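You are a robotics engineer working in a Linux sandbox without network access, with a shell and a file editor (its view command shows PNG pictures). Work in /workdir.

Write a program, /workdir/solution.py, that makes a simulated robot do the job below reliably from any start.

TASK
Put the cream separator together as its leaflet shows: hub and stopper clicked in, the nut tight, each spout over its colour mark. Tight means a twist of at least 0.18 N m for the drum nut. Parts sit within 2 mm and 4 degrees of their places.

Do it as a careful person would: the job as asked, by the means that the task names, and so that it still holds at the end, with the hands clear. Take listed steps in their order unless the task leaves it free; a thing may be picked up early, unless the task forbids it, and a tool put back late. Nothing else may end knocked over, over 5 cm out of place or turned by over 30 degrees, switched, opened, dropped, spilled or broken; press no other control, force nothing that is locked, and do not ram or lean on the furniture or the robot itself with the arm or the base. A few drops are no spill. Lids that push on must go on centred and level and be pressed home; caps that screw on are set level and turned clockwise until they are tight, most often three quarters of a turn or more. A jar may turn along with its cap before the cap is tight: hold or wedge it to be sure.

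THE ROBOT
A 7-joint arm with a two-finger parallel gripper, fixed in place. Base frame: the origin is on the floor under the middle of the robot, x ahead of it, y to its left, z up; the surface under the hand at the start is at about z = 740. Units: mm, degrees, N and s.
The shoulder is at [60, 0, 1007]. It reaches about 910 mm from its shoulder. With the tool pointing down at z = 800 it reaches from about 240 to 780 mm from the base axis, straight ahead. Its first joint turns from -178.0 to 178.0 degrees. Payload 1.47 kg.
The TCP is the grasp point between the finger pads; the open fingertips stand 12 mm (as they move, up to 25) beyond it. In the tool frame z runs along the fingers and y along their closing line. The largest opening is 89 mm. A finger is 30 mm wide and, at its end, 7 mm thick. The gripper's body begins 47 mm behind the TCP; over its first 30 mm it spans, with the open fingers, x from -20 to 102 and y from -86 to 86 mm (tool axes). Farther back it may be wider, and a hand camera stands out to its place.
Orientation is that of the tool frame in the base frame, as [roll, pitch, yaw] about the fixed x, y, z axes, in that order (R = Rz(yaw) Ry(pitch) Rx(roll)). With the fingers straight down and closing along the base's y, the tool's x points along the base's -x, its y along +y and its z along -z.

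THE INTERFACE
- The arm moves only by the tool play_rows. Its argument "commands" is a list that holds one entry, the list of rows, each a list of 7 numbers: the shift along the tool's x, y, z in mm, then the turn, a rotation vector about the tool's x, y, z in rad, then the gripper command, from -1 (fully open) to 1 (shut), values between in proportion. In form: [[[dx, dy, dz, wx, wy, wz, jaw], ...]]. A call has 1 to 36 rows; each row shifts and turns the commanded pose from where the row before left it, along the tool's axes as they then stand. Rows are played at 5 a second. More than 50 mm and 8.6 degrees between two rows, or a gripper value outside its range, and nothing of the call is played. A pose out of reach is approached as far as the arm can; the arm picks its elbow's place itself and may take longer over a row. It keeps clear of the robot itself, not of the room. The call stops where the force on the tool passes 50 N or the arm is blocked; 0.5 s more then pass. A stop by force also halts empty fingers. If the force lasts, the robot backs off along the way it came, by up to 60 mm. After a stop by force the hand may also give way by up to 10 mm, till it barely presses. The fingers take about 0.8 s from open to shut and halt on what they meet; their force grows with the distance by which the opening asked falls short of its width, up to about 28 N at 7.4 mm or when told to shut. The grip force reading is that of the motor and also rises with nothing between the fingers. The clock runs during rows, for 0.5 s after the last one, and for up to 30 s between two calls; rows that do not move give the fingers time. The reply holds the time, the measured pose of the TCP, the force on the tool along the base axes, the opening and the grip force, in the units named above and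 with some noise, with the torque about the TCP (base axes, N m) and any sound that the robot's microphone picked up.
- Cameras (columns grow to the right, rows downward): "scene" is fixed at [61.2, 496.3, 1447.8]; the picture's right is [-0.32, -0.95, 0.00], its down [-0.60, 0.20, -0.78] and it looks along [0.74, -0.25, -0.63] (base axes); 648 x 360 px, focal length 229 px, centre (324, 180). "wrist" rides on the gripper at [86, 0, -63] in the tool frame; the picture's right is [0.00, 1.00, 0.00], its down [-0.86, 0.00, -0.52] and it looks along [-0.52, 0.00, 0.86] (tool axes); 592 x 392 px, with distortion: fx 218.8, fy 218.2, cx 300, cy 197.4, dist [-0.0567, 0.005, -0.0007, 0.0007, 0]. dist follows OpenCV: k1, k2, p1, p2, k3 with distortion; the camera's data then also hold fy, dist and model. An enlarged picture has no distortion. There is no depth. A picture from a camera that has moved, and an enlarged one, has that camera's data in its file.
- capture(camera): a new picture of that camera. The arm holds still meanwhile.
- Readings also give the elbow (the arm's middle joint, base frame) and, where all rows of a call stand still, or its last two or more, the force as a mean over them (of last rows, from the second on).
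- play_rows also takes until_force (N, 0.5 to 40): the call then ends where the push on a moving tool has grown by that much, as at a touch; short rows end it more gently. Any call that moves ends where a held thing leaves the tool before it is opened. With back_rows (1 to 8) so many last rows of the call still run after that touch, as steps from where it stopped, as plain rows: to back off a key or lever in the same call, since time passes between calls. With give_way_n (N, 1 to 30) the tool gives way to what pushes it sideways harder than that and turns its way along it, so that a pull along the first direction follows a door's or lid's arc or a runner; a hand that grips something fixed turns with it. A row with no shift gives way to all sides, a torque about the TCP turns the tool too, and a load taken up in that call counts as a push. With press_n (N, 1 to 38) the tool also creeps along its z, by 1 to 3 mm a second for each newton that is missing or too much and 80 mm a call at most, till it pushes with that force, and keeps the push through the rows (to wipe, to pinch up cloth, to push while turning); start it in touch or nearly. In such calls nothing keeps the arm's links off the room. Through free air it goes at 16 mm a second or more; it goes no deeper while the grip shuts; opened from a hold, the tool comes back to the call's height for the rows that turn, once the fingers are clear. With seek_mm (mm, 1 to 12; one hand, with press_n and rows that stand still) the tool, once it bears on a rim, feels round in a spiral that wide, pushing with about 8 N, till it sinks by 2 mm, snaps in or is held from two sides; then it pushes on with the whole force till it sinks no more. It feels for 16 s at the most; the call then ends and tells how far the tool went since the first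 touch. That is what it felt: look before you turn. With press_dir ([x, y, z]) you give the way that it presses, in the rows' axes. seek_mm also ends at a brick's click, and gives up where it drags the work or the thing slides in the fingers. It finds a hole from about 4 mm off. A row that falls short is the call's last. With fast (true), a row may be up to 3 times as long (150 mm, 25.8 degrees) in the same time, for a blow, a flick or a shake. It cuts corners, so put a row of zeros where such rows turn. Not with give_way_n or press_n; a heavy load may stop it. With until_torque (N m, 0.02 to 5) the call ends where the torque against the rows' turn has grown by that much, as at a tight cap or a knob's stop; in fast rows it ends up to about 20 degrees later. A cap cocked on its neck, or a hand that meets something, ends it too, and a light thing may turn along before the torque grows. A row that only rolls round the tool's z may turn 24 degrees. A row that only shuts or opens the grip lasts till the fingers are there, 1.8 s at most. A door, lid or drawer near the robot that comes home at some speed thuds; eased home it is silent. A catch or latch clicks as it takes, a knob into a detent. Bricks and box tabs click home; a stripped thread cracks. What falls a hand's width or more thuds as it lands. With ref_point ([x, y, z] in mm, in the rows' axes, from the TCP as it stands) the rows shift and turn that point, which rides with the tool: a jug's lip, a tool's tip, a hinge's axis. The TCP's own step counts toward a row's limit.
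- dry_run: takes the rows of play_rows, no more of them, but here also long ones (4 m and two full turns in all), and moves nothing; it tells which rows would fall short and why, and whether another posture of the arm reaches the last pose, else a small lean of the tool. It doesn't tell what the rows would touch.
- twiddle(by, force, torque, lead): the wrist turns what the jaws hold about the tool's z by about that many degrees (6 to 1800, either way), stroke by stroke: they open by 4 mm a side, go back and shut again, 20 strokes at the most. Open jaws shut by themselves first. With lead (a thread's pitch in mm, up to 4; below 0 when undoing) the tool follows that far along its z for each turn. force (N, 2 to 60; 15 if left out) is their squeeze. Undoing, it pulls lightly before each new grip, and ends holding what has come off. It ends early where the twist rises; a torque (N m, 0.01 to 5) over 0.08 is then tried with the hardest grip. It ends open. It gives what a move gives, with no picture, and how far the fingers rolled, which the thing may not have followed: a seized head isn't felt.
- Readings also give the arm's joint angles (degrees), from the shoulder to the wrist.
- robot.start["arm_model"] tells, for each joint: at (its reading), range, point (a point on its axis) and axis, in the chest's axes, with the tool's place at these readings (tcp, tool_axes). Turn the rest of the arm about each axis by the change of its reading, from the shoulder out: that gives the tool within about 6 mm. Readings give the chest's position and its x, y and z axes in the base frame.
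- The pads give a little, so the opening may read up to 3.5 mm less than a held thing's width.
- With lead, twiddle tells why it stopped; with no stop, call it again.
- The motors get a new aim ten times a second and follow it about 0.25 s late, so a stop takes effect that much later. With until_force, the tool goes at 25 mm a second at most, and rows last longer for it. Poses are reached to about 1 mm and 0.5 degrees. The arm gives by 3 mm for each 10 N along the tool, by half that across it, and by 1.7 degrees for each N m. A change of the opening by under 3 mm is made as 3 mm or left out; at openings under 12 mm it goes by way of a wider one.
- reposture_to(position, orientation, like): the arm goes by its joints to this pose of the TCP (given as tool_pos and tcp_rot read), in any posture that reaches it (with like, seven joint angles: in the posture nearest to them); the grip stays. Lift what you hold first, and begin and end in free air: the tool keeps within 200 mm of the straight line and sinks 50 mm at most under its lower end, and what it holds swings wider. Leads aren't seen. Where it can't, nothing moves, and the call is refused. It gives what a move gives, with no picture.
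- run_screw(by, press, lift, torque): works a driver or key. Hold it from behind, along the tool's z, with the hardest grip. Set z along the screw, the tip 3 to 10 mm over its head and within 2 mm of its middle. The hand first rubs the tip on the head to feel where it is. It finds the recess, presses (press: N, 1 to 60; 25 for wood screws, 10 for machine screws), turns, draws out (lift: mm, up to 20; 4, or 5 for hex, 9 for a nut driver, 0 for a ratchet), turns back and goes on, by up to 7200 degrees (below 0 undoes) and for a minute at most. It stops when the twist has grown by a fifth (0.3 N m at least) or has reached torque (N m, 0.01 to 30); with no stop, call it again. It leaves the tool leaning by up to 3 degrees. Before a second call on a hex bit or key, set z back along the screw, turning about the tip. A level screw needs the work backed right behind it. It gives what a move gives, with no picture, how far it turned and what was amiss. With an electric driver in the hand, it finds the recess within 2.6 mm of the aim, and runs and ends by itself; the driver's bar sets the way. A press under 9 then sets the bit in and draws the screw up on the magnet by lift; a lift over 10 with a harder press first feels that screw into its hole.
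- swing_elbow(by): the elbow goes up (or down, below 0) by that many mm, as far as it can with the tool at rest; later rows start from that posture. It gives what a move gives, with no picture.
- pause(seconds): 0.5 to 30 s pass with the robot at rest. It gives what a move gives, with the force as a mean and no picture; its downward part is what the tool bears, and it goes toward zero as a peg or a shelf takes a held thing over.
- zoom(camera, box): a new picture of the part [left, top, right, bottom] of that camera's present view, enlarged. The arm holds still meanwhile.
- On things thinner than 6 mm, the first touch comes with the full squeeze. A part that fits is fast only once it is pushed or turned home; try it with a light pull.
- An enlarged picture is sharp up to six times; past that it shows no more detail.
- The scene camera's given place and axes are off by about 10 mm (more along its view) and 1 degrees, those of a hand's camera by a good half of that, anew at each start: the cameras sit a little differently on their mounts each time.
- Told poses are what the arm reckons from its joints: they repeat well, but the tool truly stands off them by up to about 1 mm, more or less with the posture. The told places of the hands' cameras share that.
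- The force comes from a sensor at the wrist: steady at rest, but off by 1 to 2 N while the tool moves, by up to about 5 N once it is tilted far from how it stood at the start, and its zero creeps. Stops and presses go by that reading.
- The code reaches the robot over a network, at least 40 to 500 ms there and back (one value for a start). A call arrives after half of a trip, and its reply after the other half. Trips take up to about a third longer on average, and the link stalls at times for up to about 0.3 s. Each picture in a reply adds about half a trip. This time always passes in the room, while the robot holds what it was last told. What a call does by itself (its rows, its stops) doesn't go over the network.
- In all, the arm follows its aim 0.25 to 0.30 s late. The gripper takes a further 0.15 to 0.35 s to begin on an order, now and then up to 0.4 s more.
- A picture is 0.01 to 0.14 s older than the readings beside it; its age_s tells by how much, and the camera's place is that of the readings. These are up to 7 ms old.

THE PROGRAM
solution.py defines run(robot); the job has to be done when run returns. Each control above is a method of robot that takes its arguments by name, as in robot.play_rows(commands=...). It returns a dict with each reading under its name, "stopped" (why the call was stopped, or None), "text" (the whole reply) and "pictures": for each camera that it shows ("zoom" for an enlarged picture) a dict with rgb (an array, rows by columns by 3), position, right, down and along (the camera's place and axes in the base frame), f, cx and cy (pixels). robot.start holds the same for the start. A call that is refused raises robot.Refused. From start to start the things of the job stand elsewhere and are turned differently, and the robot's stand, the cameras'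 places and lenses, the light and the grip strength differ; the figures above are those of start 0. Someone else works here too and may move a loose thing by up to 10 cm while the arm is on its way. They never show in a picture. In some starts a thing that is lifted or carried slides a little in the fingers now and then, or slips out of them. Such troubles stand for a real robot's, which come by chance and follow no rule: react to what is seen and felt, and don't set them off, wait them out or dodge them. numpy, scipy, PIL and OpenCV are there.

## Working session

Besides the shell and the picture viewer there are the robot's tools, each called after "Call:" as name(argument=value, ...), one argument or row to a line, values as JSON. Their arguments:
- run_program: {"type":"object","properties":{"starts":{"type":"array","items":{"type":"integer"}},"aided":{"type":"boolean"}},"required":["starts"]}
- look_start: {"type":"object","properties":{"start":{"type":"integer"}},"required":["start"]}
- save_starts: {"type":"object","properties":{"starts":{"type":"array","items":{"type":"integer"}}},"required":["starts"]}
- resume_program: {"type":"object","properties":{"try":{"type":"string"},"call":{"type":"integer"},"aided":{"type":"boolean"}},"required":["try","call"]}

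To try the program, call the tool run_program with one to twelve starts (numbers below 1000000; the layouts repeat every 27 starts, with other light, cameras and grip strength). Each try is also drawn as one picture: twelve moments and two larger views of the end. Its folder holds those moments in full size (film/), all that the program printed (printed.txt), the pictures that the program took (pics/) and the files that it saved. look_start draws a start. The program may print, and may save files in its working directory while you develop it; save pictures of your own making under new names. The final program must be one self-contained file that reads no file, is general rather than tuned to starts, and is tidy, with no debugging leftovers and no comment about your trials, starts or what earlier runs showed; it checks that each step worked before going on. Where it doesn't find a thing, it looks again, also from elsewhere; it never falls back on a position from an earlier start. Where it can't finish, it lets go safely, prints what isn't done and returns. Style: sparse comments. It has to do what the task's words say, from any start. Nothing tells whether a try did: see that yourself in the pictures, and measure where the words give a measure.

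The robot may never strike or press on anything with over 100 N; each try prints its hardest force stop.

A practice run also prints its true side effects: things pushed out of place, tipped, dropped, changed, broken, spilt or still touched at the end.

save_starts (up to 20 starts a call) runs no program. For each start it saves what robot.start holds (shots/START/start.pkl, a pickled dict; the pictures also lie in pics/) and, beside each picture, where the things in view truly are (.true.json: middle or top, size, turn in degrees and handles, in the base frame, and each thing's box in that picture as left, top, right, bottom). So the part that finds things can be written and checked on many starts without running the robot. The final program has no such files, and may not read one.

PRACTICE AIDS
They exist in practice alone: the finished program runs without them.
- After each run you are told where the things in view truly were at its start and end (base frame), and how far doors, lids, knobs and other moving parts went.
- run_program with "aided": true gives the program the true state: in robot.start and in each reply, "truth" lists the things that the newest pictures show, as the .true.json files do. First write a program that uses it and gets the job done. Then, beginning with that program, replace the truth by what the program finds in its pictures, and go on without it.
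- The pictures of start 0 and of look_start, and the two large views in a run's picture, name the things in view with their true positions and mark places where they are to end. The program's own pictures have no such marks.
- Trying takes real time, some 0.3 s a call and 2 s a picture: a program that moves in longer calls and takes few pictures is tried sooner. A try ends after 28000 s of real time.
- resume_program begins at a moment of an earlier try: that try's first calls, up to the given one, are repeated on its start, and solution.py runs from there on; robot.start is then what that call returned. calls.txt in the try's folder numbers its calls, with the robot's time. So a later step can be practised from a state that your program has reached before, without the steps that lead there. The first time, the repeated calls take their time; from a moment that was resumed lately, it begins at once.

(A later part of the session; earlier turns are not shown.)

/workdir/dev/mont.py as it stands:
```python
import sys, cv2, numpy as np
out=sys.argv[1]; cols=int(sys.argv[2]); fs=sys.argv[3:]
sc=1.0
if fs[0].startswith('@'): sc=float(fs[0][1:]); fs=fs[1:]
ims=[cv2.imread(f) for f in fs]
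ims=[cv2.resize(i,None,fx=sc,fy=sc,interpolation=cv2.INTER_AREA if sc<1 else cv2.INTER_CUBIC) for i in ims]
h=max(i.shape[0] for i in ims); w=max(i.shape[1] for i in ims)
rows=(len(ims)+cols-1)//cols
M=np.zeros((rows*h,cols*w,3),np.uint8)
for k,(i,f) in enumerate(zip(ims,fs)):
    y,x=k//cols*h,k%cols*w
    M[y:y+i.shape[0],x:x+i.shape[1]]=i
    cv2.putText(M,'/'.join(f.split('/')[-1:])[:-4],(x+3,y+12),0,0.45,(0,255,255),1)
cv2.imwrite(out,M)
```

```bash
cd /workdir; cat src/c_vision.py; cat src/e_scene.py
```

```text
# ---------------------------------------------------------------- pictures and edge fitting

def finger_tip(opening):
    """How far the finger tips stand beyond the TCP."""
    return np.sqrt(55. ** 2 - (opening / 2 - 9) ** 2) - 30.04


def hand_boxes(opening):
    """The gripper in the tool frame: four boxes for the fingers' ends, then the rest."""
    y, z = opening / 2, finger_tip(opening)
    pairs = [[(-15, y, z - 39), (15, y + 7, z)], [(-8, y + 7, z - 39), (8, y + 13, z - 9)],
             [(-14, y - 1, z - 58), (14, y + 19, z - 39)], [(-7, y + 19, z - 70), (7, y + 31, z - 47)],
             [(-7, y + 31, z - 105), (7, y + 43, z - 58)], [(-14, min(y, 16), -50), (14, y + 5, z - 52)]]
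    boxes = []
    for low, high in pairs:
        boxes += [[low, high], [(low[0], -high[1], low[2]), (high[0], -low[1], high[2])]]
    boxes += [[(-22, -51, -90), (22, 51, -47)], [(-32, -51, -175), (32, 51, -90)],
              [(-52, -19, -115), (-22, 19, -73)], [(72, -17, -95), (112, 17, -55)],
              [(30, -8, -125), (80, 8, -85)], [(-44, -44, -290), (44, 44, -175)]]
    return np.array(boxes, float)


def finger_ends(opening):
    """Points on the edges of the fingers, near their ends."""
    rim = [(x, 0) for x in range(-15, 16, 5)] + list(product((-15, 15), (4, 8, 13)))
    return np.array([(x, side * (opening / 2 + y), finger_tip(opening) - back)
                     for (x, back), y, side in product(rim, (0, 7), (-1, 1))])


def ramp(x, low, high):
    return np.clip((x - low) / (high - low), 0, 1)


def sample(image, uv):
    count = np.size(uv) // 2
    flat = np.zeros((count // 256 + 1, 256, 2), np.float32)
    flat.reshape(-1, 2)[:count] = np.reshape(uv, (-1, 2))
    out = cv2.remap(image, flat, None, cv2.INTER_LINEAR, borderMode=cv2.BORDER_REPLICATE)
    return out.reshape(-1, *image.shape[2:])[:count].reshape(np.shape(uv)[:-1] + image.shape[2:])


def chroma(rgb):
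    """Red and blue against green, on a log scale."""
    return np.moveaxis(np.log((rgb[..., ::2] + 22) / (rgb[..., 1:2] + 22)), -1, 0)


class Camera:
    """The wrist camera: its place on the tool as told, the correction found for that, and its colour cast."""

    def __init__(self, start):
        self.picture = start['pictures']['wrist']
        self.told = reported_pose(start).inverse() * picture_pose(self.picture)
        self.fix, self.cast = Pose(), 0.

    @property
    def mount(self):
        return self.told * self.fix

    def balance(self, views):
        """Takes the colour cast from the table's wood."""
        a, b = chroma(np.vstack([view.smooth[::4, ::4] for view in views]))
        wood = (b < -.35) & (b > -1.1) & (a > .12) & (a < .55)
        if wood.mean() > .05:
            self.cast = np.median((a + .1 * b)[wood]) - .25

    def register(self, shots):
        """From pairs of a tool reading and a picture's pose: the told mount, and the fixed offset between the two."""
        def solve(errors):
            A = np.vstack([np.c_[tool.R, np.eye(3)] for tool, _ in shots] + [np.diag([.1] * 5 + [1.5])])
            return np.linalg.lstsq(A, np.r_[np.ravel(errors), np.zeros(6)], rcond=None)[0].reshape(2, 3)

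        own, common = solve([rotvec(eye.R @ (tool.R @ self.told.R).T) for tool, eye in shots])
        self.told.R = spin(own) @ self.told.R
        own, shift = solve([(eye * self.told.inverse()).p - tool.p for tool, eye in shots])
        self.told.p += own
        return Pose(shift, spin(common))

    def box(self, tool, points, most=6.):
        """The part of the camera's picture that holds the points."""
        pic = self.picture
        h, w = pic['rgb'].shape[:2]
        p = (tool * self.mount).local(points)
        xy = np.clip(p[:, :2] / np.maximum(p[:, 2:], 1), -1.6, 1.6)
        r = np.sum(xy ** 2, 1, keepdims=True)
        uv = xy * (1 + pic['dist'][0] * r + pic['dist'][1] * r * r) * pic['f'] + [pic['cx'], pic['cy']]
        low, high = np.clip(uv.min(0), 0, [w, h]), np.clip(uv.max(0), 0, [w, h])
        half = np.array([w, h]) / 2 * max(1 / most, np.max((high - low) / [w, h]))
        centre = np.clip((low + high) / 2, half, [w, h] - half)
        return [int(round(x)) for x in (*(centre - half), *(centre + half))]


def reported_pose(reply):
    return Pose(reply['tool_pos'], Rotation.from_euler('xyz', reply['tcp_rot'], degrees=True).as_matrix())


def picture_pose(pic):
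    axes = np.c_[pic['right'], pic['down'], pic['along']]
    return Pose(pic['position'], Rotation.from_matrix(axes).as_matrix())


class View:
    def __init__(self, pic, camera, opening):
        self.camera, self.rgb = camera, pic['rgb']
        self.told = picture_pose(pic)
        self.f, self.centre = pic['f'], np.array([pic['cx'], pic['cy']]) - .5
        self.size = np.array(self.rgb.shape[1::-1])
        self.hand = hand_boxes(opening + 3.6)[:13] + np.array([-1.2, 1.2])[:, None]
        self.smooth = cv2.GaussianBlur(np.float32(self.rgb), (0, 0), .9)
        self.spread = {}
        self.grain = max(1., 2.5 * float(np.median(norm(self.smooth[:, 2:] - self.smooth[:, :-2]))) / 2)

    @property
    def pose(self):
        return self.told * self.camera.fix

    @property
    def tool(self):
        return self.told * self.camera.told.inverse()

    @cached_property
    def clear(self):
        """Where the gripper does not hide the scene."""
        mask = np.ones(self.rgb.shape[:2], np.float32)
        for box in self.tool(corners(self.hand)):
            box = box[self.pose.local(box)[:, 2] > 5]
            if len(box) > 2:
                cv2.fillConvexPoly(mask, cv2.convexHull(np.int32(self.project(box))), 0)
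        return cv2.copyMakeBorder(cv2.erode(mask, np.ones((5, 5)))[2:-2, 2:-2], 2, 2, 2, 2, cv2.BORDER_CONSTANT)

    @cached_property
    def colours(self):
        """How much each pixel is of each colour; "warm" is wood and yellow alike."""
        a, b = chroma(self.smooth)
        a = a - self.camera.cast
        red, blue = ramp(a + .2 * b, .26, .4), ramp(b - a, .1, .35)
        green = ramp(-a - .1 * b, -.02, .05) * (1 - blue)
        warm = ramp(a - .25 * b, .3, .4) * (1 - red)
        grey = (1 - red) * (1 - blue) * (1 - green) * (1 - warm)
        yellow = warm * (1 - .6 * ramp(a + .2 * b, .12, .2))
        names = 'red', 'blue', 'green', 'grey', 'yellow', 'warm'
        return dict(zip(names, np.uint8(255 * self.clear * [red, blue, green, grey, yellow, warm])))

    def colour(self, name, points):
        return sample(self.colours[name], self.project(points)) / 255

    def directions(self, blur):
        """The picture's edges as vectors of twice their angle, spread over some pixels."""
        if blur not in self.spread:
            gy, gx = np.gradient(self.smooth, axis=(0, 1))
            xx, xy, yy = (np.sum(g, -1) for g in (gx * gx, gx * gy, gy * gy))
            field = np.dstack([yy - xx, -2 * xy]) / (xx + yy + (3 * self.grain) ** 2)[..., None]
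            self.spread[blur] = np.dstack([cv2.GaussianBlur(field * self.clear[..., None], (0, 0), blur), self.clear])
        return self.spread[blur]

    def likeness(self, shape, axis, middles):
        """For many places at once: the edges and the colour that agree with the shape, and the share in view."""
        camera = self.pose
        ray = camera.p - middles
        side = unit(np.cross(axis, ray))
        frames = np.stack([np.cross(side, axis), side, np.broadcast_to(axis, side.shape)], 1) @ camera.R
        q = shape.sketch(angle(ray, axis)) @ np.float32(frames) + np.float32(camera.local(middles))[:, None]
        uv = q[..., :2] / np.maximum(q[..., 2:], 1) * np.float32(self.f) + np.float32(self.centre)
        x, y = np.moveaxis(uv[:, 44:88] - uv[:, :44], -1, 0)
        found = sample(self.directions(max(1, round(2 * np.median(self.f / norm(ray))))), uv[:, :44])
        edges = (found[..., 0] * (x * x - y * y) + found[..., 1] * 2 * x * y) / (x * x + y * y + 1e-9)
        seen, tint = found[..., 2].mean(1), sample(self.colours[shape.colour], uv[:, 88:]).mean(1) / 255
        return np.array([edges.mean(1), tint, seen]) * (seen > .4)

    def tint(self, shape, pose, others=()):
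        """The colour's agreement at each visible spot of the shape's surface."""
        p = pose(shape.surface(pose.local(self.pose.p)))
        return self.colour(shape.colour, p[self.shows(p, others)])

    def project(self, points):
        p = self.pose.local(points)
        return p[..., :2] / np.maximum(p[..., 2:], 1) * self.f + self.centre

    def scale(self, point):
        return self.f / max(self.pose.local(point)[2], 20)

    def shows(self, points, others=()):
        uv, eye = self.project(points), self.pose.p
        seen = np.all((uv > 3) & (uv < self.size - 4), 1) & (self.pose.local(points)[:, 2] > 10)
        seen &= ~boxes_block(self.hand, self.tool.local(points), self.tool.local(eye))
        for shape, pose in others:
            offset, rays = pose(shape.middle) - eye, unit(points - eye)
            near = seen & (offset @ offset - (rays @ offset) ** 2 < shape.extent ** 2)
            if near.any():
                seen[near] = ~shape.blocks(pose.local(points[near]), pose.local(eye))
        return seen

    def outline(self, shape, pose, others=()):
        """The shape's visible edges: points, pixels, normals in the picture and weights."""
        p, t, w = shape.edges(pose.local(self.pose.p))
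        p, t = pose(p), t @ pose.R.T
        seen = self.shows(p, others)
        p, t, w = p[seen], t[seen], w[seen]
        uv = self.project(p)
        along = self.project(p + .1 * t) - uv
        length = np.minimum(norm(along) / (.1 * self.scale(pose(shape.middle))), 1)
        return p, uv, unit(along[:, ::-1] * [1, -1]), w * length

    def nearest_edge(self, uv, normal, reach):
        """For each pixel, the offset along its normal to the likeliest edge, and its clarity."""
        steps = np.arange(-int(reach) - 3, int(reach) + 4.)
        side = normal[:, None, ::-1] * [-1.5, 1.5]
        line = uv[:, None] + normal[:, None] * steps[:, None]
        left, middle, right = (sample(self.smooth, line + k * side) for k in (-1, 0, 1))
        mean = (left + middle + right) / 3
        across = norm(mean[:, 2:] - mean[:, :-2]) / 2
        along = norm(right - left)[:, 1:-1] / 3
        before, here, after = across[:, :-2], across[:, 1:-1], across[:, 2:]
        peak = (here >= before) & (here > after) & (here > 1.7 * along[:, 1:-1])
        offset = steps[2:-2] + .5 * (before - after) / np.minimum(before - 2 * here + after, -1e-6)
        clarity = peak * here ** 2 / (here ** 2 + (2 * self.grain) ** 2)
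        merit = clarity * here ** .3 * np.exp(-np.minimum((offset / reach) ** 2, 30))
        best = np.arange(len(uv)), merit.argmax(1)
        return np.where(peak[best], offset[best], 0), clarity[best]

    def misfit(self, shape, pose, reach, others=()):
        """Edge points, the directions in which they are measured, their errors (mm) and weights."""
        p, uv, normal, w = self.outline(shape, pose, others)
        if len(p) < 3:
            return np.zeros((0, 3)), np.zeros((0, 3)), np.zeros(0), np.zeros(0), np.zeros(0)
        camera = self.pose
        offset, clarity = self.nearest_edge(uv, normal, max(reach * self.scale(pose(shape.middle)), 1.8))
        q = camera.local(p)
        direction = np.c_[normal, -np.sum(normal * q[:, :2], 1) / q[:, 2]] @ camera.R.T
        return p, direction, offset * q[:, 2] / self.f, w, clarity


class SceneView(View):
    """The fixed camera's picture at the start."""

    def __init__(self, start, camera):
        super().__init__(start['pictures']['scene'], camera, 0)
        self.clear = np.pad(np.ones(self.size[::-1] - 4, np.float32), 2)


def robust(error, reach):
    return 1 / (1 + (error / (.5 * reach)) ** 2) ** 2


def fit(parts, pose, views, reach, slack, others=(), frame=np.eye(3)):
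    """Draws a rigid group of (shape, place) onto the edges in the views; returns its pose and the share found.

    `slack` is how far it is expected to move: mm along the axes of `frame`, then degrees of tilt and of spin.
    """
    first, pivot = pose, np.mean([place(shape.middle) for shape, place in parts], 0)
    stiff, own = np.zeros((6, 6)), np.outer(pose.axis, pose.axis)
    stiff[:3, :3] = frame @ np.diag(1 / np.square(slack[:3])) @ frame.T
    stiff[3:, 3:] = (np.eye(3) - own) / np.radians(slack[3]) ** 2 + own / np.radians(slack[4]) ** 2
    for now in (reach, reach, .6 * reach, .4 * reach, max(.25 * reach, .6), .6):
        centre, placed = pose(pivot), [(shape, pose * place) for shape, place in parts]
        rows = [v.misfit(*part, now, [*others, *placed[:i], *placed[i + 1:]])
                for v in views for i, part in enumerate(placed)]
        p, d, error, w, clarity = map(np.concatenate, zip(*rows))
        if len(p) < 12:
            return pose, 0.
        J = np.c_[d, np.cross(p - centre, d)]
        moved = np.r_[centre - first(pivot), rotvec(pose.R @ first.R.T)]
        x = np.zeros(6)
        for spread in (2, 1, .7):
            k = w * clarity * robust(error - J @ x, max(spread * now, .6)) / max(now, .8) ** 2
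            x = np.linalg.solve(J.T @ (J * k[:, None]) + stiff, J.T @ (k * error) - stiff @ moved)
        pose = pose.turned(spin(x[3:]), centre).shifted(x[:3])
    near = max(.45, .7 / max(v.scale(centre) for v in views))
    return pose, float(np.sum(w * clarity * np.exp(-((error - J @ x) / near) ** 2 / 2)) / (w.sum() + 3))


# ---------------------------------------------------------------- what is where

class Scene:
    def __init__(self, shoulder):
        self.shoulder = shoulder
        self.boards, self.borders, self.screens, self.loose = [], [], [], []
        self.base, self.built = None, [(HOUSING, Pose())]
        self.unknown_top = TABLE + 105

    @property
    def tower(self):
        return [Thing(shape, self.base * place) for shape, place in self.built] if self.base else []

    @property
    def pegs(self):
        return [Thing(PEG, board * Pose(p)) for board in self.boards[:1] for p in PEGS]

    @property
    def showing(self):
        """The parts of the tower that are not shut in by others."""
        shapes = {shape for shape, _ in self.built}
        hidden = {GASKET, DISC, NECKED} if HOOD in shapes else set()
        hidden |= {HUB, HOOD, NUT} if CHAMBER in shapes else set()
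        hidden |= {FLOAT} if BOWL in shapes else set()
        return [(shape, place) for shape, place in self.built if shape not in hidden]

    @property
    def ring(self):
        """The uppermost of the tower's wide parts."""
        return [(shape, place) for shape, place in self.built if shape.radius > 50][-1]

    @property
    def top(self):
        return max(place.p[2] + shape.height for shape, place in self.built)

    def others(self, but=None):
        standing = [Thing(shape, self.base * place) for shape, place in self.showing] if self.base else []
        return [thing for thing in self.loose + standing if thing is not but]

    def under_seat(self, thing, height):
        """Whether the thing would be inside what is already built, up to that height."""
        d = thing.middle - self.base(thing.shape.middle + UP * height)
        return norm(d[:2]) < 15 and d[2] < -3

    def lay_out(self, boards, views):
        """Takes the boards' places and finds the leaflets behind them and the wall beside them."""
        self.boards = boards
        leaflet, wall = np.array([[(-330, 0, 0), (330, 200, 310)]]), np.array([[(-900, 0, 0), (900, 200, 900)]])
        self.borders = [find_border(board, 0, views) for board in boards] + [find_border(boards[1], -90, views)]
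        self.screens = [(border * Pose(R=turn(X_AXIS, -25)), leaflet) for border in self.borders[:2]]
        self.screens.append((self.borders[2], wall))
        self.screens.append((Pose(self.shoulder), np.array([[(-80, -80, -300), (80, 80, 120)]])))

    def place_boards(self, views):
        groups = [(BOARDS[0], Pose()), *((PEG, Pose(p)) for p in PEGS)], [(BOARDS[1], Pose())]
        for i, parts in enumerate(groups):
            pose, share = fit(parts, self.boards[i], views, 5., (6, 6, .02, .01, 2), self.others())
            if share > .2:
                self.boards[i] = pose

    def floors(self):
        table = np.array([[(-2000, -2000, 0), (2000, 2000, self.unknown_top or TABLE)]])
        return [(Pose(), table)] + [(pose, board.bars) for pose, board in zip(self.boards, BOARDS)]

    def on_table(self, points):
        left, right, side = (border.local(points) for border in self.borders)
        behind = np.where(np.abs(left[..., 0]) < np.abs(right[..., 0]), left[..., 1], right[..., 1]) > 10
        x, y, _ = np.moveaxis(self.boards[0].local(points), -1, 0)
        return ~behind & (side[..., 1] < 10) & (y > -230) & (x > -300)

    def drawn(self, thing):
        """Whether the thing is only a drawing on a leaflet."""
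        return any(box_distance(pose.local(thing.middle[None]), box).min() < 11 for pose, box in self.screens[:2])

    def level(self, points):
        """The height of the surface at each point."""
        level = np.full(points.shape[:-1], TABLE)
        for pose, board in zip(self.boards, BOARDS):
            p = pose.local(points)[..., :2]
            for low, high in board.bars:
                level[np.all((p > low[:2]) & (p < high[:2]), -1)] = MAT + high[2]
        return level

    def free_places(self, shape, R):
        """Flat places where the shape has room in that orientation, each with how much."""
        left, right = self.boards
        spots = np.array([left((0, depth, 0)) * (1 - along) + right((0, depth, 0)) * along
                          for along, depth in product(np.linspace(-.2, 1.2, 41), range(-120, 181, 20))])
        foot = np.unique(np.round((shape.cloud - shape.middle) @ R.T * [1, 1, 0] / 8), axis=0) * 8
        under = spots[:, None] + foot + 5 * unit(foot)
        levels = self.level(under)
        flat = (np.ptp(levels, axis=1) == 0) & (left.local(under)[..., 1].min(1) > -150)
        taken = cKDTree(np.vstack([thing.cloud for thing in self.others() + self.pegs])[:, :2])
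        free = np.minimum(taken.query(under[flat, :, :2], distance_upper_bound=45)[0].min(1), 45)
        return [(Pose(at_height(spot - R @ shape.middle, level - shape.lowest(R)), R), gap)
                for spot, level, gap in zip(spots[flat], levels[flat, 0], free) if gap > 6]


class Room:
    """Tells how far the hand, and what it holds, would keep from everything else."""

    def __init__(self, scene, but=None):
        self.points = np.vstack([t.cloud for t in scene.others(but) + scene.pegs] + [np.zeros((0, 3))])
        self.floors, self.screens = scene.floors(), scene.screens

    @staticmethod
    def nearest(points, pose, boxes, far=60):
        p = pose.local(points)
        p = p[np.all((p > boxes[:, 0].min(0) - far) & (p < boxes[:, 1].max(0) + far), 1)]
        return box_distance(p, boxes).min(initial=far)

    def clearance(self, points, measure=height_over):
        return min(measure(pose.local(points), boxes).min() for pose, boxes in self.floors)

    def floor(self, tool, opening):
        """How far the finger ends would keep above the surfaces."""
        return self.clearance(tool(finger_ends(opening)))

    def grounded(self, thing, ray):
        """The thing's pose, moved along the line of sight so that it neither sinks into a surface nor hovers."""
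        cloud = thing.cloud
        height = self.clearance(cloud, box_distance) + .5
        if height > 0 and len(self.points) and cKDTree(self.points).query(cloud)[0].min() < 5 + height:
            return thing.pose
        return thing.pose.shifted(-ray * (height - np.clip(height, -.5, .5)) * (abs(height) < 5) / max(ray[2], .5))

    def gaps(self, tool, opening, held=None, links=None):
        """The gap to things and the gap to the surfaces beneath."""
        boxes = hand_boxes(opening)
        outline = tool(np.vstack([corners(boxes).reshape(-1, 3), finger_ends(opening)]))
        gap = self.nearest(self.points, tool, boxes)
        if held:
            outline = np.vstack([outline, (tool * held.pose)(held.shape.cloud[::3])])
            gap = min(gap, self.nearest(self.points, tool * held.pose, held.shape.bounds))
        if links is not None:
            gap = min(gap, self.forearm_gap(links))
        gap = min([gap] + [self.nearest(outline, *screen) - 3 for screen in self.screens])
        return gap, self.clearance(outline)

    def forearm_gap(self, links):
        spine, girth = np.vstack([np.linspace(links[3], links[5], 7), links[6]]), np.r_[[65] * 5, 75, 85, 60]
        tall = self.points[self.points[:, 2] > spine[:, 2].min() - 150][::4]
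        return min((norm(tall[:, None] - spine) - girth).min(initial=100), (spine[:, 2] - girth).min() - MAT,
                   *((box_distance(pose.local(spine), boxes) - girth + 5).min() for pose, boxes in self.screens[:3]))
```

```bash
cd /workdir; ls runs/071_start59 | grep -E "^o4(4[0-9]|5[0-9])" ; ls runs/071_start64 | grep -E "^o5(0[0-9]|1[0-9])"; dev/lg 071_start59 424 460 | cut -c1-170 | head -70
```

```text
o445_tower.jpg
o449_tower.jpg
o453_tower.jpg
o455_tower.jpg
o504_tower.jpg
o508_tower.jpg
o510_tower.jpg
o512_tower.jpg
o514_tower.jpg
o516_tower.jpg
[425] touch 162.0 -0.1
[426] == MOUNTED nut 150 call 426
[433] tower True 0.47 [295.6,392.1,739.4] err [0.6,0.1,-0.5] tilt 0.0/0
[433] gauge [(-133,39),(-223,39)] err [0.6,0.0,-0.5] t hood +0.3-0.1
[433] mark 183.8 rel -45.2
[433] plan skim milk spout cost 6.0 w 4.6 lean 16 tool tilt 16 [402.8,145.0,801.7]
[437] confirm skim milk spout moved 0.3 0.81 err [0.1,0.5,-0.0] tilt 0.0/0 yaw -0.5
[441] gripped w 4.8 reach 12 short -0.6
[442] mark 183.8 rel -45.2
[445] held 0.68 shift [-0.1,0.3,0.1] turn 0.5 err [1.1,1.3,0.1] tilt 0.8/0 yaw 0.3
[445] tower False 0.23 [295.6,392.0,739.4] err [0.6,0.0,-0.5] tilt 0.0/0
[449] tower True 0.30 [295.5,392.1,739.4] err [0.5,0.1,-0.5] tilt 0.0/0
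[453] tower False 0.04 [229.5,358.1,739.4] err [-65.5,-33.9,-0.5] tilt 0.0/0
[455] tower False 0.19 [297.5,394.1,739.4] err [2.5,2.1,-0.5] tilt 0.0/0
[455] tower False 0.08 [241.5,390.1,739.4] err [-53.5,-1.9,-0.5] tilt 0.0/0
[455] tower False 0.07 [265.5,342.1,739.4] err [-29.5,-49.9,-0.5] tilt 0.0/0
[457] !! Stopped: the housing is no longer to be found. Not done: skim milk spout,cream spout,float chamber,float,milk bowl,stopper.
[458] held 0.64 shift [-0.2,-0.2,0.2] turn 0.2 err [1.5,-0.4,-6.7] tilt 15.6/16 yaw -1.4
```

```bash
cd /workdir; python3 dev/mont.py /tmp/m.png 3 @0.8 runs/071_start59/o445_tower.jpg runs/071_start59/o449_tower.jpg runs/071_start59/o455_tower.jpg runs/071_start64/o504_tower.jpg runs/071_start64/o508_tower.jpg runs/071_start64/o512_tower.jpg; dev/lg 071_start64 492 520 | cut -c1-170; cat dev/wrap.py
```

```text
[492] tower True 0.62 [490.7,15.0,739.0] err [0.7,-0.0,-0.9] tilt 0.0/0
[492] gauge [(-46,39),(43,39)] err [0.8,0.3,-0.9] t skim mi -0.1+0.3 cream s +0.2+0.3 float c +0.3-0.1 float +0.3-0.2
[492] == MOUNTED float 171 call 492
[492] plan milk bowl cost 1.4 w 21.6 lean 4 tool tilt 4 [553.5,-244.9,787.9]
[495] confirm milk bowl moved 2.5 0.72 err [0.3,0.6,-0.7] tilt 0.3/0
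[495] plan milk bowl cost 0.6 w 21.6 lean 0 tool tilt 0 [554.3,-243.4,786.2]
[497] confirm milk bowl moved 0.2 0.73 err [0.1,0.6,-0.6] tilt 0.4/0
[501] gripped w 22.1 reach 9 short -0.0
[504] held 0.47 shift [3.2,0.0,0.0] turn 0.5 err [2.6,1.4,-0.9] tilt 0.2/0
[504] tower False 0.00 [490.8,15.3,739.0] err [0.8,0.3,-0.9] tilt 0.0/0
[508] tower False 0.14 [490.8,15.3,739.0] err [0.8,0.3,-0.9] tilt 0.0/0
[510] tower False 0.07 [481.1,33.2,739.0] err [-8.9,18.2,-0.9] tilt 0.0/0
[510] tower False 0.06 [565.1,145.2,739.0] err [75.1,130.2,-0.9] tilt 0.0/0
[510] tower False 0.03 [345.1,153.2,739.0] err [-144.9,138.2,-0.9] tilt 0.0/0
[512] tower False 0.07 [489.1,1.2,739.0] err [-0.9,-13.8,-0.9] tilt 0.0/0
[512] tower False 0.13 [469.1,-62.8,739.0] err [-20.9,-77.8,-0.9] tilt 0.0/0
[512] tower False 0.06 [621.1,-54.8,739.0] err [131.1,-69.8,-0.9] tilt 0.0/0
[514] tower False 0.07 [493.1,17.2,739.0] err [3.1,2.2,-0.9] tilt 0.0/0
[514] tower False 0.07 [497.1,49.2,739.0] err [7.1,34.2,-0.9] tilt 0.0/0
[514] tower False 0.04 [513.1,-10.8,739.0] err [23.1,-25.8,-0.9] tilt 0.0/0
[516] tower False 0.06 [517.1,5.2,739.0] err [27.1,-9.8,-0.9] tilt 0.0/0
[516] tower False 0.05 [485.1,13.2,739.0] err [-4.9,-1.8,-0.9] tilt 0.0/0
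[516] tower False 0.06 [361.1,53.2,739.0] err [-128.9,38.2,-0.9] tilt 0.0/0
[516] !! Stopped: the housing is no longer to be found. Not done: milk bowl,stopper.
[517] held 0.57 shift [0.3,0.1,0.3] turn 0.7 err [3.1,-0.8,-0.2] tilt 10.9/10


# ================= development wrapper (not part of the final program)
import pickle, time, traceback
NAMES={'separator housing':HOUSING,'rubber gasket':GASKET,'cone disc':DISC,'long necked disc':NECKED,'drum hood':HOOD,'skim milk spout':SKIM,'cream spout':CREAM,'float chamber':CHAMBER,'hollow float':FLOAT,'milk bowl':BOWL,'drum nut':NUT,'drum hub':HUB,'milk stopper':STOPPER}
class DEV: t0=time.time(); truth=[]; time=0; n=0; job=None; pics=[]
import builtins
def log(*a):
    with open('log.txt','a') as f: builtins.print('[%4.0f|%3d]'%(DEV.time,DEV.n),*a,file=f)
def print(*a):
    log('!!',*a)
    if not a[0].startswith(('Trying','Laying')): builtins.print(a[0][:110])
def r1(x): return np.round(x,1).tolist()
class Spy:
    def __init__(s,robot): s._r=robot
    def __getattr__(s,k):
        f=getattr(s._r,k)
        if k in('start','Refused'): return f
        def g(**kw):
            d=f(**kw); DEV.n+=1
            if d.get('truth') and k=='zoom': DEV.truth=d['truth']
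            DEV.time=d.get('time_s',DEV.time)
            extra=[l for l in d['text'].split('\n') if l.startswith(('heard','fingers rolled','strokes'))]
            if extra or (d.get('stopped') and not('until_force' in kw and 'changed by as much' in d['stopped'])): log('     .',k,DEV.n,(d.get('stopped') or '')[:70],extra,d.get('tool_pos'),'F',d.get('wrist_force'),'w',d.get('grip_width'),d.get('joint angles') if 'blocked' in (d.get('stopped') or '') else '')
            if k=='zoom': DEV.pics.append((DEV.n,d['pictures']['zoom'],DEV.job.arm.opening,d.get('truth')))
            return d
        return g
def terr(shape,pose):
    c=[]
    for t in DEV.truth:
        if NAMES.get(t['name']) is shape:
            m=np.array(t['centre'])-(27.5*heading(t['yaw']-90) if shape.has_chute else 0); c.append((norm(pose(shape.middle)-m),pose(shape.middle)-m,t))
    if not c: return 'no truth'
    _,d,t=min(c,key=lambda x:x[0])
    return 'err %s tilt %.1f/%d'%(r1(d),pose.tilt,t['tilt'])+(' yaw %.1f'%wrap(bearing(pose.R[:,0])-t['yaw']+90) if shape.has_chute else '')
def draw(view,items,name):
    im=np.ascontiguousarray(cv2.resize(np.clip(view.rgb,0,255).astype(np.uint8)[...,::-1],None,fx=1.5,fy=1.5,interpolation=cv2.INTER_CUBIC)); items=[tuple(i) for i in items]
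    for k,(sh,po) in enumerate(items):
        p,uv,n,w=view.outline(sh,po,items[:k]+items[k+1:])
        for (u,v),ww in zip(uv,w): cv2.circle(im,(int(((u+.5)*1.5-.5)*16),int(((v+.5)*1.5-.5)*16)),16,(255,0,255) if ww>.55 else (255,255,0),-1,cv2.LINE_AA,4)
    cv2.imwrite('o%03d_%s.jpg'%(DEV.n,name.replace(' ','_')),im)
def hook(name,cls=Job):
    def deco(after):
        f=getattr(cls,name)
        def g(self,*a,**k):
            r=f(self,*a,**k)
            try: after(self,r,*a,**k)
            except Exception: log(traceback.format_exc())
            return r
        setattr(cls,name,g)
    return deco
@hook('align_camera')
def _(j,r,*a): log('camera',r1(j.camera.fix.p),r1(np.degrees(rotvec(j.camera.fix.R))),'base',r1(j.scene.base.p),terr(HOUSING,j.scene.base))
@hook('get_bearings')
def _(j,r): log('register','cast %.3f'%j.camera.cast,r1(j.camera.told.p),r1(j.arm.offset.p),np.degrees(rotvec(j.arm.offset.R)).round(2))
@hook('survey')
def _(j,views,*a):
    T={}
    for n,p,w,tr in DEV.pics[-len(views)-6:]:
        for t in tr or []: T[t['name'],tuple(t['centre'])]=t
    DEV.truth=list(T.values())
    log('survey; boards',[(r1(b.p[:2]),r1(bearing(b.R[:,0]))) for b in j.scene.boards],'screens',[r1(b.local(s[0].p)[:2]) for b,s in zip(j.scene.boards+j.scene.boards[1:],j.scene.screens)])
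    if len(j.steps)==16: save(j,'state0.pkl')
    for t in j.scene.loose: log('   ',t.shape.name,r1(t.middle),'%.2f'%t.score,terr(*t))
@hook('search')
def _(j,r,shapes,*a): log('search',[s.name for s in shapes],[(t.shape.name,r1(t.middle),'%.2f'%t.score,terr(*t)) for t in j.scene.loose if t.shape in shapes])
@hook('look_again')
def _(j,r,t): log('  again',r,t.shape.name,r1(t.middle),'%.2f'%t.score,'->%.2f'%judge(t.shape,t.pose,t.views[:1],j.scene.others(t),2.,(1,1,1,2)).score,terr(*t)); draw(t.views[0],[t],'again_'+t.shape.name)
@hook('search_tower')
def _(j,r,shape,h): log('search_tower',shape.name,[(r1(t.middle-j.scene.base.p),'%.2f'%t.score,terr(*t)) for t in sorted(r,key=lambda t:-t.score)[:2]])
@hook('fits',Grip)
def _(g,r,w):
    if not r: log('  unfit',g.width,w)
@hook('plan')
def _(j,r,thing,seats=()):
    w,c=r
    if w is None: return log('  plan',thing.shape.name,None)
    T=thing.pose*w.tool; log('  plan',thing.shape.name,'cost %.1f'%c,'w',w.grip.width,'lean %.0f'%angle(w.tool.axis,-UP),'tool tilt %.0f'%angle(T.axis,-UP),r1(T.p),'q',np.degrees(j.kinematics.reach([T])[0][0]).round().astype(int).tolist())
_settle=settle
def settle(*a,**k):
    DEV.settled=_settle(*a,**k); return DEV.settled
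_confirm=Job.confirm
def confirm(j,thing):
    try:
        r=_confirm(j,thing); log('  confirm',thing.shape.name,'moved %.1f'%r,'%.2f'%DEV.settled.score,terr(*thing)); draw(thing.views[0],[thing]+j.scene.others(thing)+j.scene.pegs,'see_'+thing.shape.name); return r
    except Mishap:
        log('  confirm FAILED %.2f'%DEV.settled.score,terr(*DEV.settled)); draw(DEV.settled.views[0],[DEV.settled],'miss_'+thing.shape.name); raise
Job.confirm=confirm
@hook('close_on')
def _(j,r,thing,way): tool=thing.pose*way.tool; log('  gripped w',j.arm.opening,'reach',way.reach,'short %.1f'%((tool.p-j.arm.pose.p)@tool.axis),'q',np.degrees(j.arm.joints).round().astype(int).tolist())
_polish=polish
def polish(*a,**k):
    DEV.best=_polish(*a,**k); return DEV.best
_sight=Job.sight_held
def sight_held(j,view):
    old=j.held.pose; r=_sight(j,view); sh,po=j.held
    log('  held %.2f'%DEV.best.score,'shift',r1(po(sh.middle)-old(sh.middle)),'turn %.1f'%angle(po.axis,old.axis),terr(sh,view.tool*po)); DEV.hv=view; return r
Job.sight_held=sight_held
DEV.moves=[]
for _n in('move','feel'):
    def _w(f,_n=_n):
        def g(arm,*poses,**k):
            a=arm.pose; r=f(arm,*poses,**k)
            if poses: DEV.moves.append((DEV.n,_n,a.p,a.R,poses[-1].p,poses[-1].R,arm.pose.p,arm.pose.R,arm.force,arm.stopped))
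            return r
        return g
    setattr(Arm,_n,_w(getattr(Arm,_n)))
_fit=fit
def fit(*a,**k):
    DEV.fitted=_fit(*a,**k); return DEV.fitted
@hook('place_tower')
def _(j,r,views,*a,**k):
    log('  tower',r,'%.2f'%DEV.fitted[1],r1(j.scene.base.p),terr(HOUSING,j.scene.base))
    if views: draw(views[-1],j.scene.others()+list(k.get('others',())),'tower')
@hook('lower')
def _(j,r,h,*a): log('  lowered',r,[r1(m[6]-j.goal(h).p) for m in DEV.moves if m[1]=='feel' and m[0]>DEV.sighted],'F',r1(j.arm.force),'w',j.arm.opening)
@hook('sight')
def _(j,r,*a): DEV.sighted=DEV.n
@hook('inspect')
def _(j,r,shape,h):
    t,ok=r; log('  inspect',ok,'%.2f'%t.score,r1(t.pose.p-j.scene.base.p-UP*h),terr(*t),'views',len(t.views)); draw(t.views[-1],[t],'inspect_'+shape.name)
@hook('gauge')
def _(j,r,*a):
    s=j.scene; log('  gauge',[(int(bearing(v.pose.p-s.base.p)-j.azimuth(s.base.p)),int(angle(v.pose.p-s.base((0,0,s.top/2)),UP))) for v in r],terr(HOUSING,s.base)[:22],' '.join('%s %+.1f%+.1f'%(a.name[:7],*b.p[:2]) for a,b in s.showing if a in ROAMING))
@hook('nudge')
def _(j,r,sh,seat,off): log('  nudge %.0f'%off,r1(seat-j.scene.base.p))
@hook('pinch_gasket')
def _(j,r,p,off): log('  pinched',r1(off))
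@hook('centre_gasket')
def _(j,r,*a): log('  centred',r)
@hook('roll_down')
def _(j,r,pose): log('  rolled from %.0f'%pose.tilt,'F',r1(j.arm.force))
@hook('lay_down')
def _(j,r,*a): log('  laid',r1(j.arm.pose.p),'tool tilt %.0f'%angle(j.arm.pose.axis,-UP))
@hook('touch')
def _(j,r,pose,level): log('  touch',level,'%+.1f'%r)
@hook('find_mark')
def _(j,r,shape):
    r=j.marks[shape][1]; h=[t for t in DEV.truth if t['name']=='separator housing']; log('  mark %.1f'%r,'rel %.1f'%wrap(r-h[0]['yaw']+90) if h else '')
@hook('sight_chute')
def _(j,r,sh,pl,views): log('  chute',sh.name,'%+.1f'%r,terr(sh,j.scene.base*pl))
@hook('turn_spout')
def _(j,r,pl,off): log('  turned',pl.p[2],'%+.1f'%off,'tool tilt %.0f'%angle(j.arm.pose.axis,-UP))
@hook('holds_twist')
def _(j,r,h): log('  twist %.2f'%j.twist,r)
SHAPES={v.name:v for v in NAMES.values()}
def save(j,name=None):
    s=j.scene; P=lambda p:(p.p,p.R); st=j.start
    pickle.dump(dict(cast=j.camera.cast,told=P(j.camera.told),offset=P(j.arm.offset),start={k:v for k,v in st.items()},fix=P(j.camera.fix),boards=[P(b) for b in s.boards],borders=[P(b) for b in s.borders],screens=[(P(a),b) for a,b in s.screens],base=P(s.base),
        built=[(a.name,P(b)) for a,b in s.built],loose=[(t.shape.name,P(t.pose),t.score) for t in s.loose],marks={k.name:(P(Pose(v[0])),v[1]) for k,v in j.marks.items()}),open(name or 'state%d.pkl'%DEV.n,'wb'))
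def restore(j,d):
    if 'told' in d: j.camera.told=Pose(*d['told']); j.arm.offset=Pose(*d['offset'])
    j.camera.cast=d.get('cast',globals().get('CAST',0.))
    s=j.scene; j.camera.fix=Pose(*d['fix']); s.boards=[Pose(*b) for b in d['boards']]; s.borders=[Pose(*b) for b in d['borders']]; s.screens=[(Pose(*a),b) for a,b in d['screens']]
    s.base=Pose(*d['base']); s.built=[(SHAPES[a],Pose(*b)) for a,b in d['built']]; s.loose=[Thing(SHAPES[a],Pose(*b),c) for a,b,c in d['loose']]; s.unknown_top=None
    j.marks={SHAPES[k]:(v[0][0],v[1]) for k,v in d['marks'].items()}; j.steps=STEPS[len(s.built)-1:]
@hook('mount')
def _(j,r,shape,h): log('== MOUNTED',shape.name,h,'call',DEV.n); save(j)
_run=run
def run(robot):
    init=Job.__init__
    def init2(j,r):
        DEV.job=j
        if 'RESUME' in globals():
            now=r.start; d=pickle.load(open(RESUME if isinstance(RESUME,str) else RESUME[min(RESUME,key=lambda t:abs(t-now['time_s']))],'rb')); r.start=d['start']; init(j,r); j.arm.note(now); j.arm.jaw=max(-1.,1-2*j.arm.opening/88.8); restore(j,d); j.arm.note(now); j.get_bearings=lambda:None
            j.survey=lambda *a,**k:j.__dict__.pop('survey')
        else: init(j,r)
        j.start=r.start
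        if 'tweak' in globals(): tweak(j)
    Job.__init__=init2
    try: _run(Spy(robot))
    except Exception: log(traceback.format_exc()); builtins.print('CRASH')
    finally:
        Job.__init__=init
        j=DEV.job; pickle.dump(dict(moves=DEV.moves,pics=DEV.pics,start=j.start,told=(j.camera.told.p,j.camera.told.R),fix=(j.camera.fix.p,j.camera.fix.R)),open('pics.pkl','wb')); log('end, real %.0f s'%(time.time()-DEV.t0))
```

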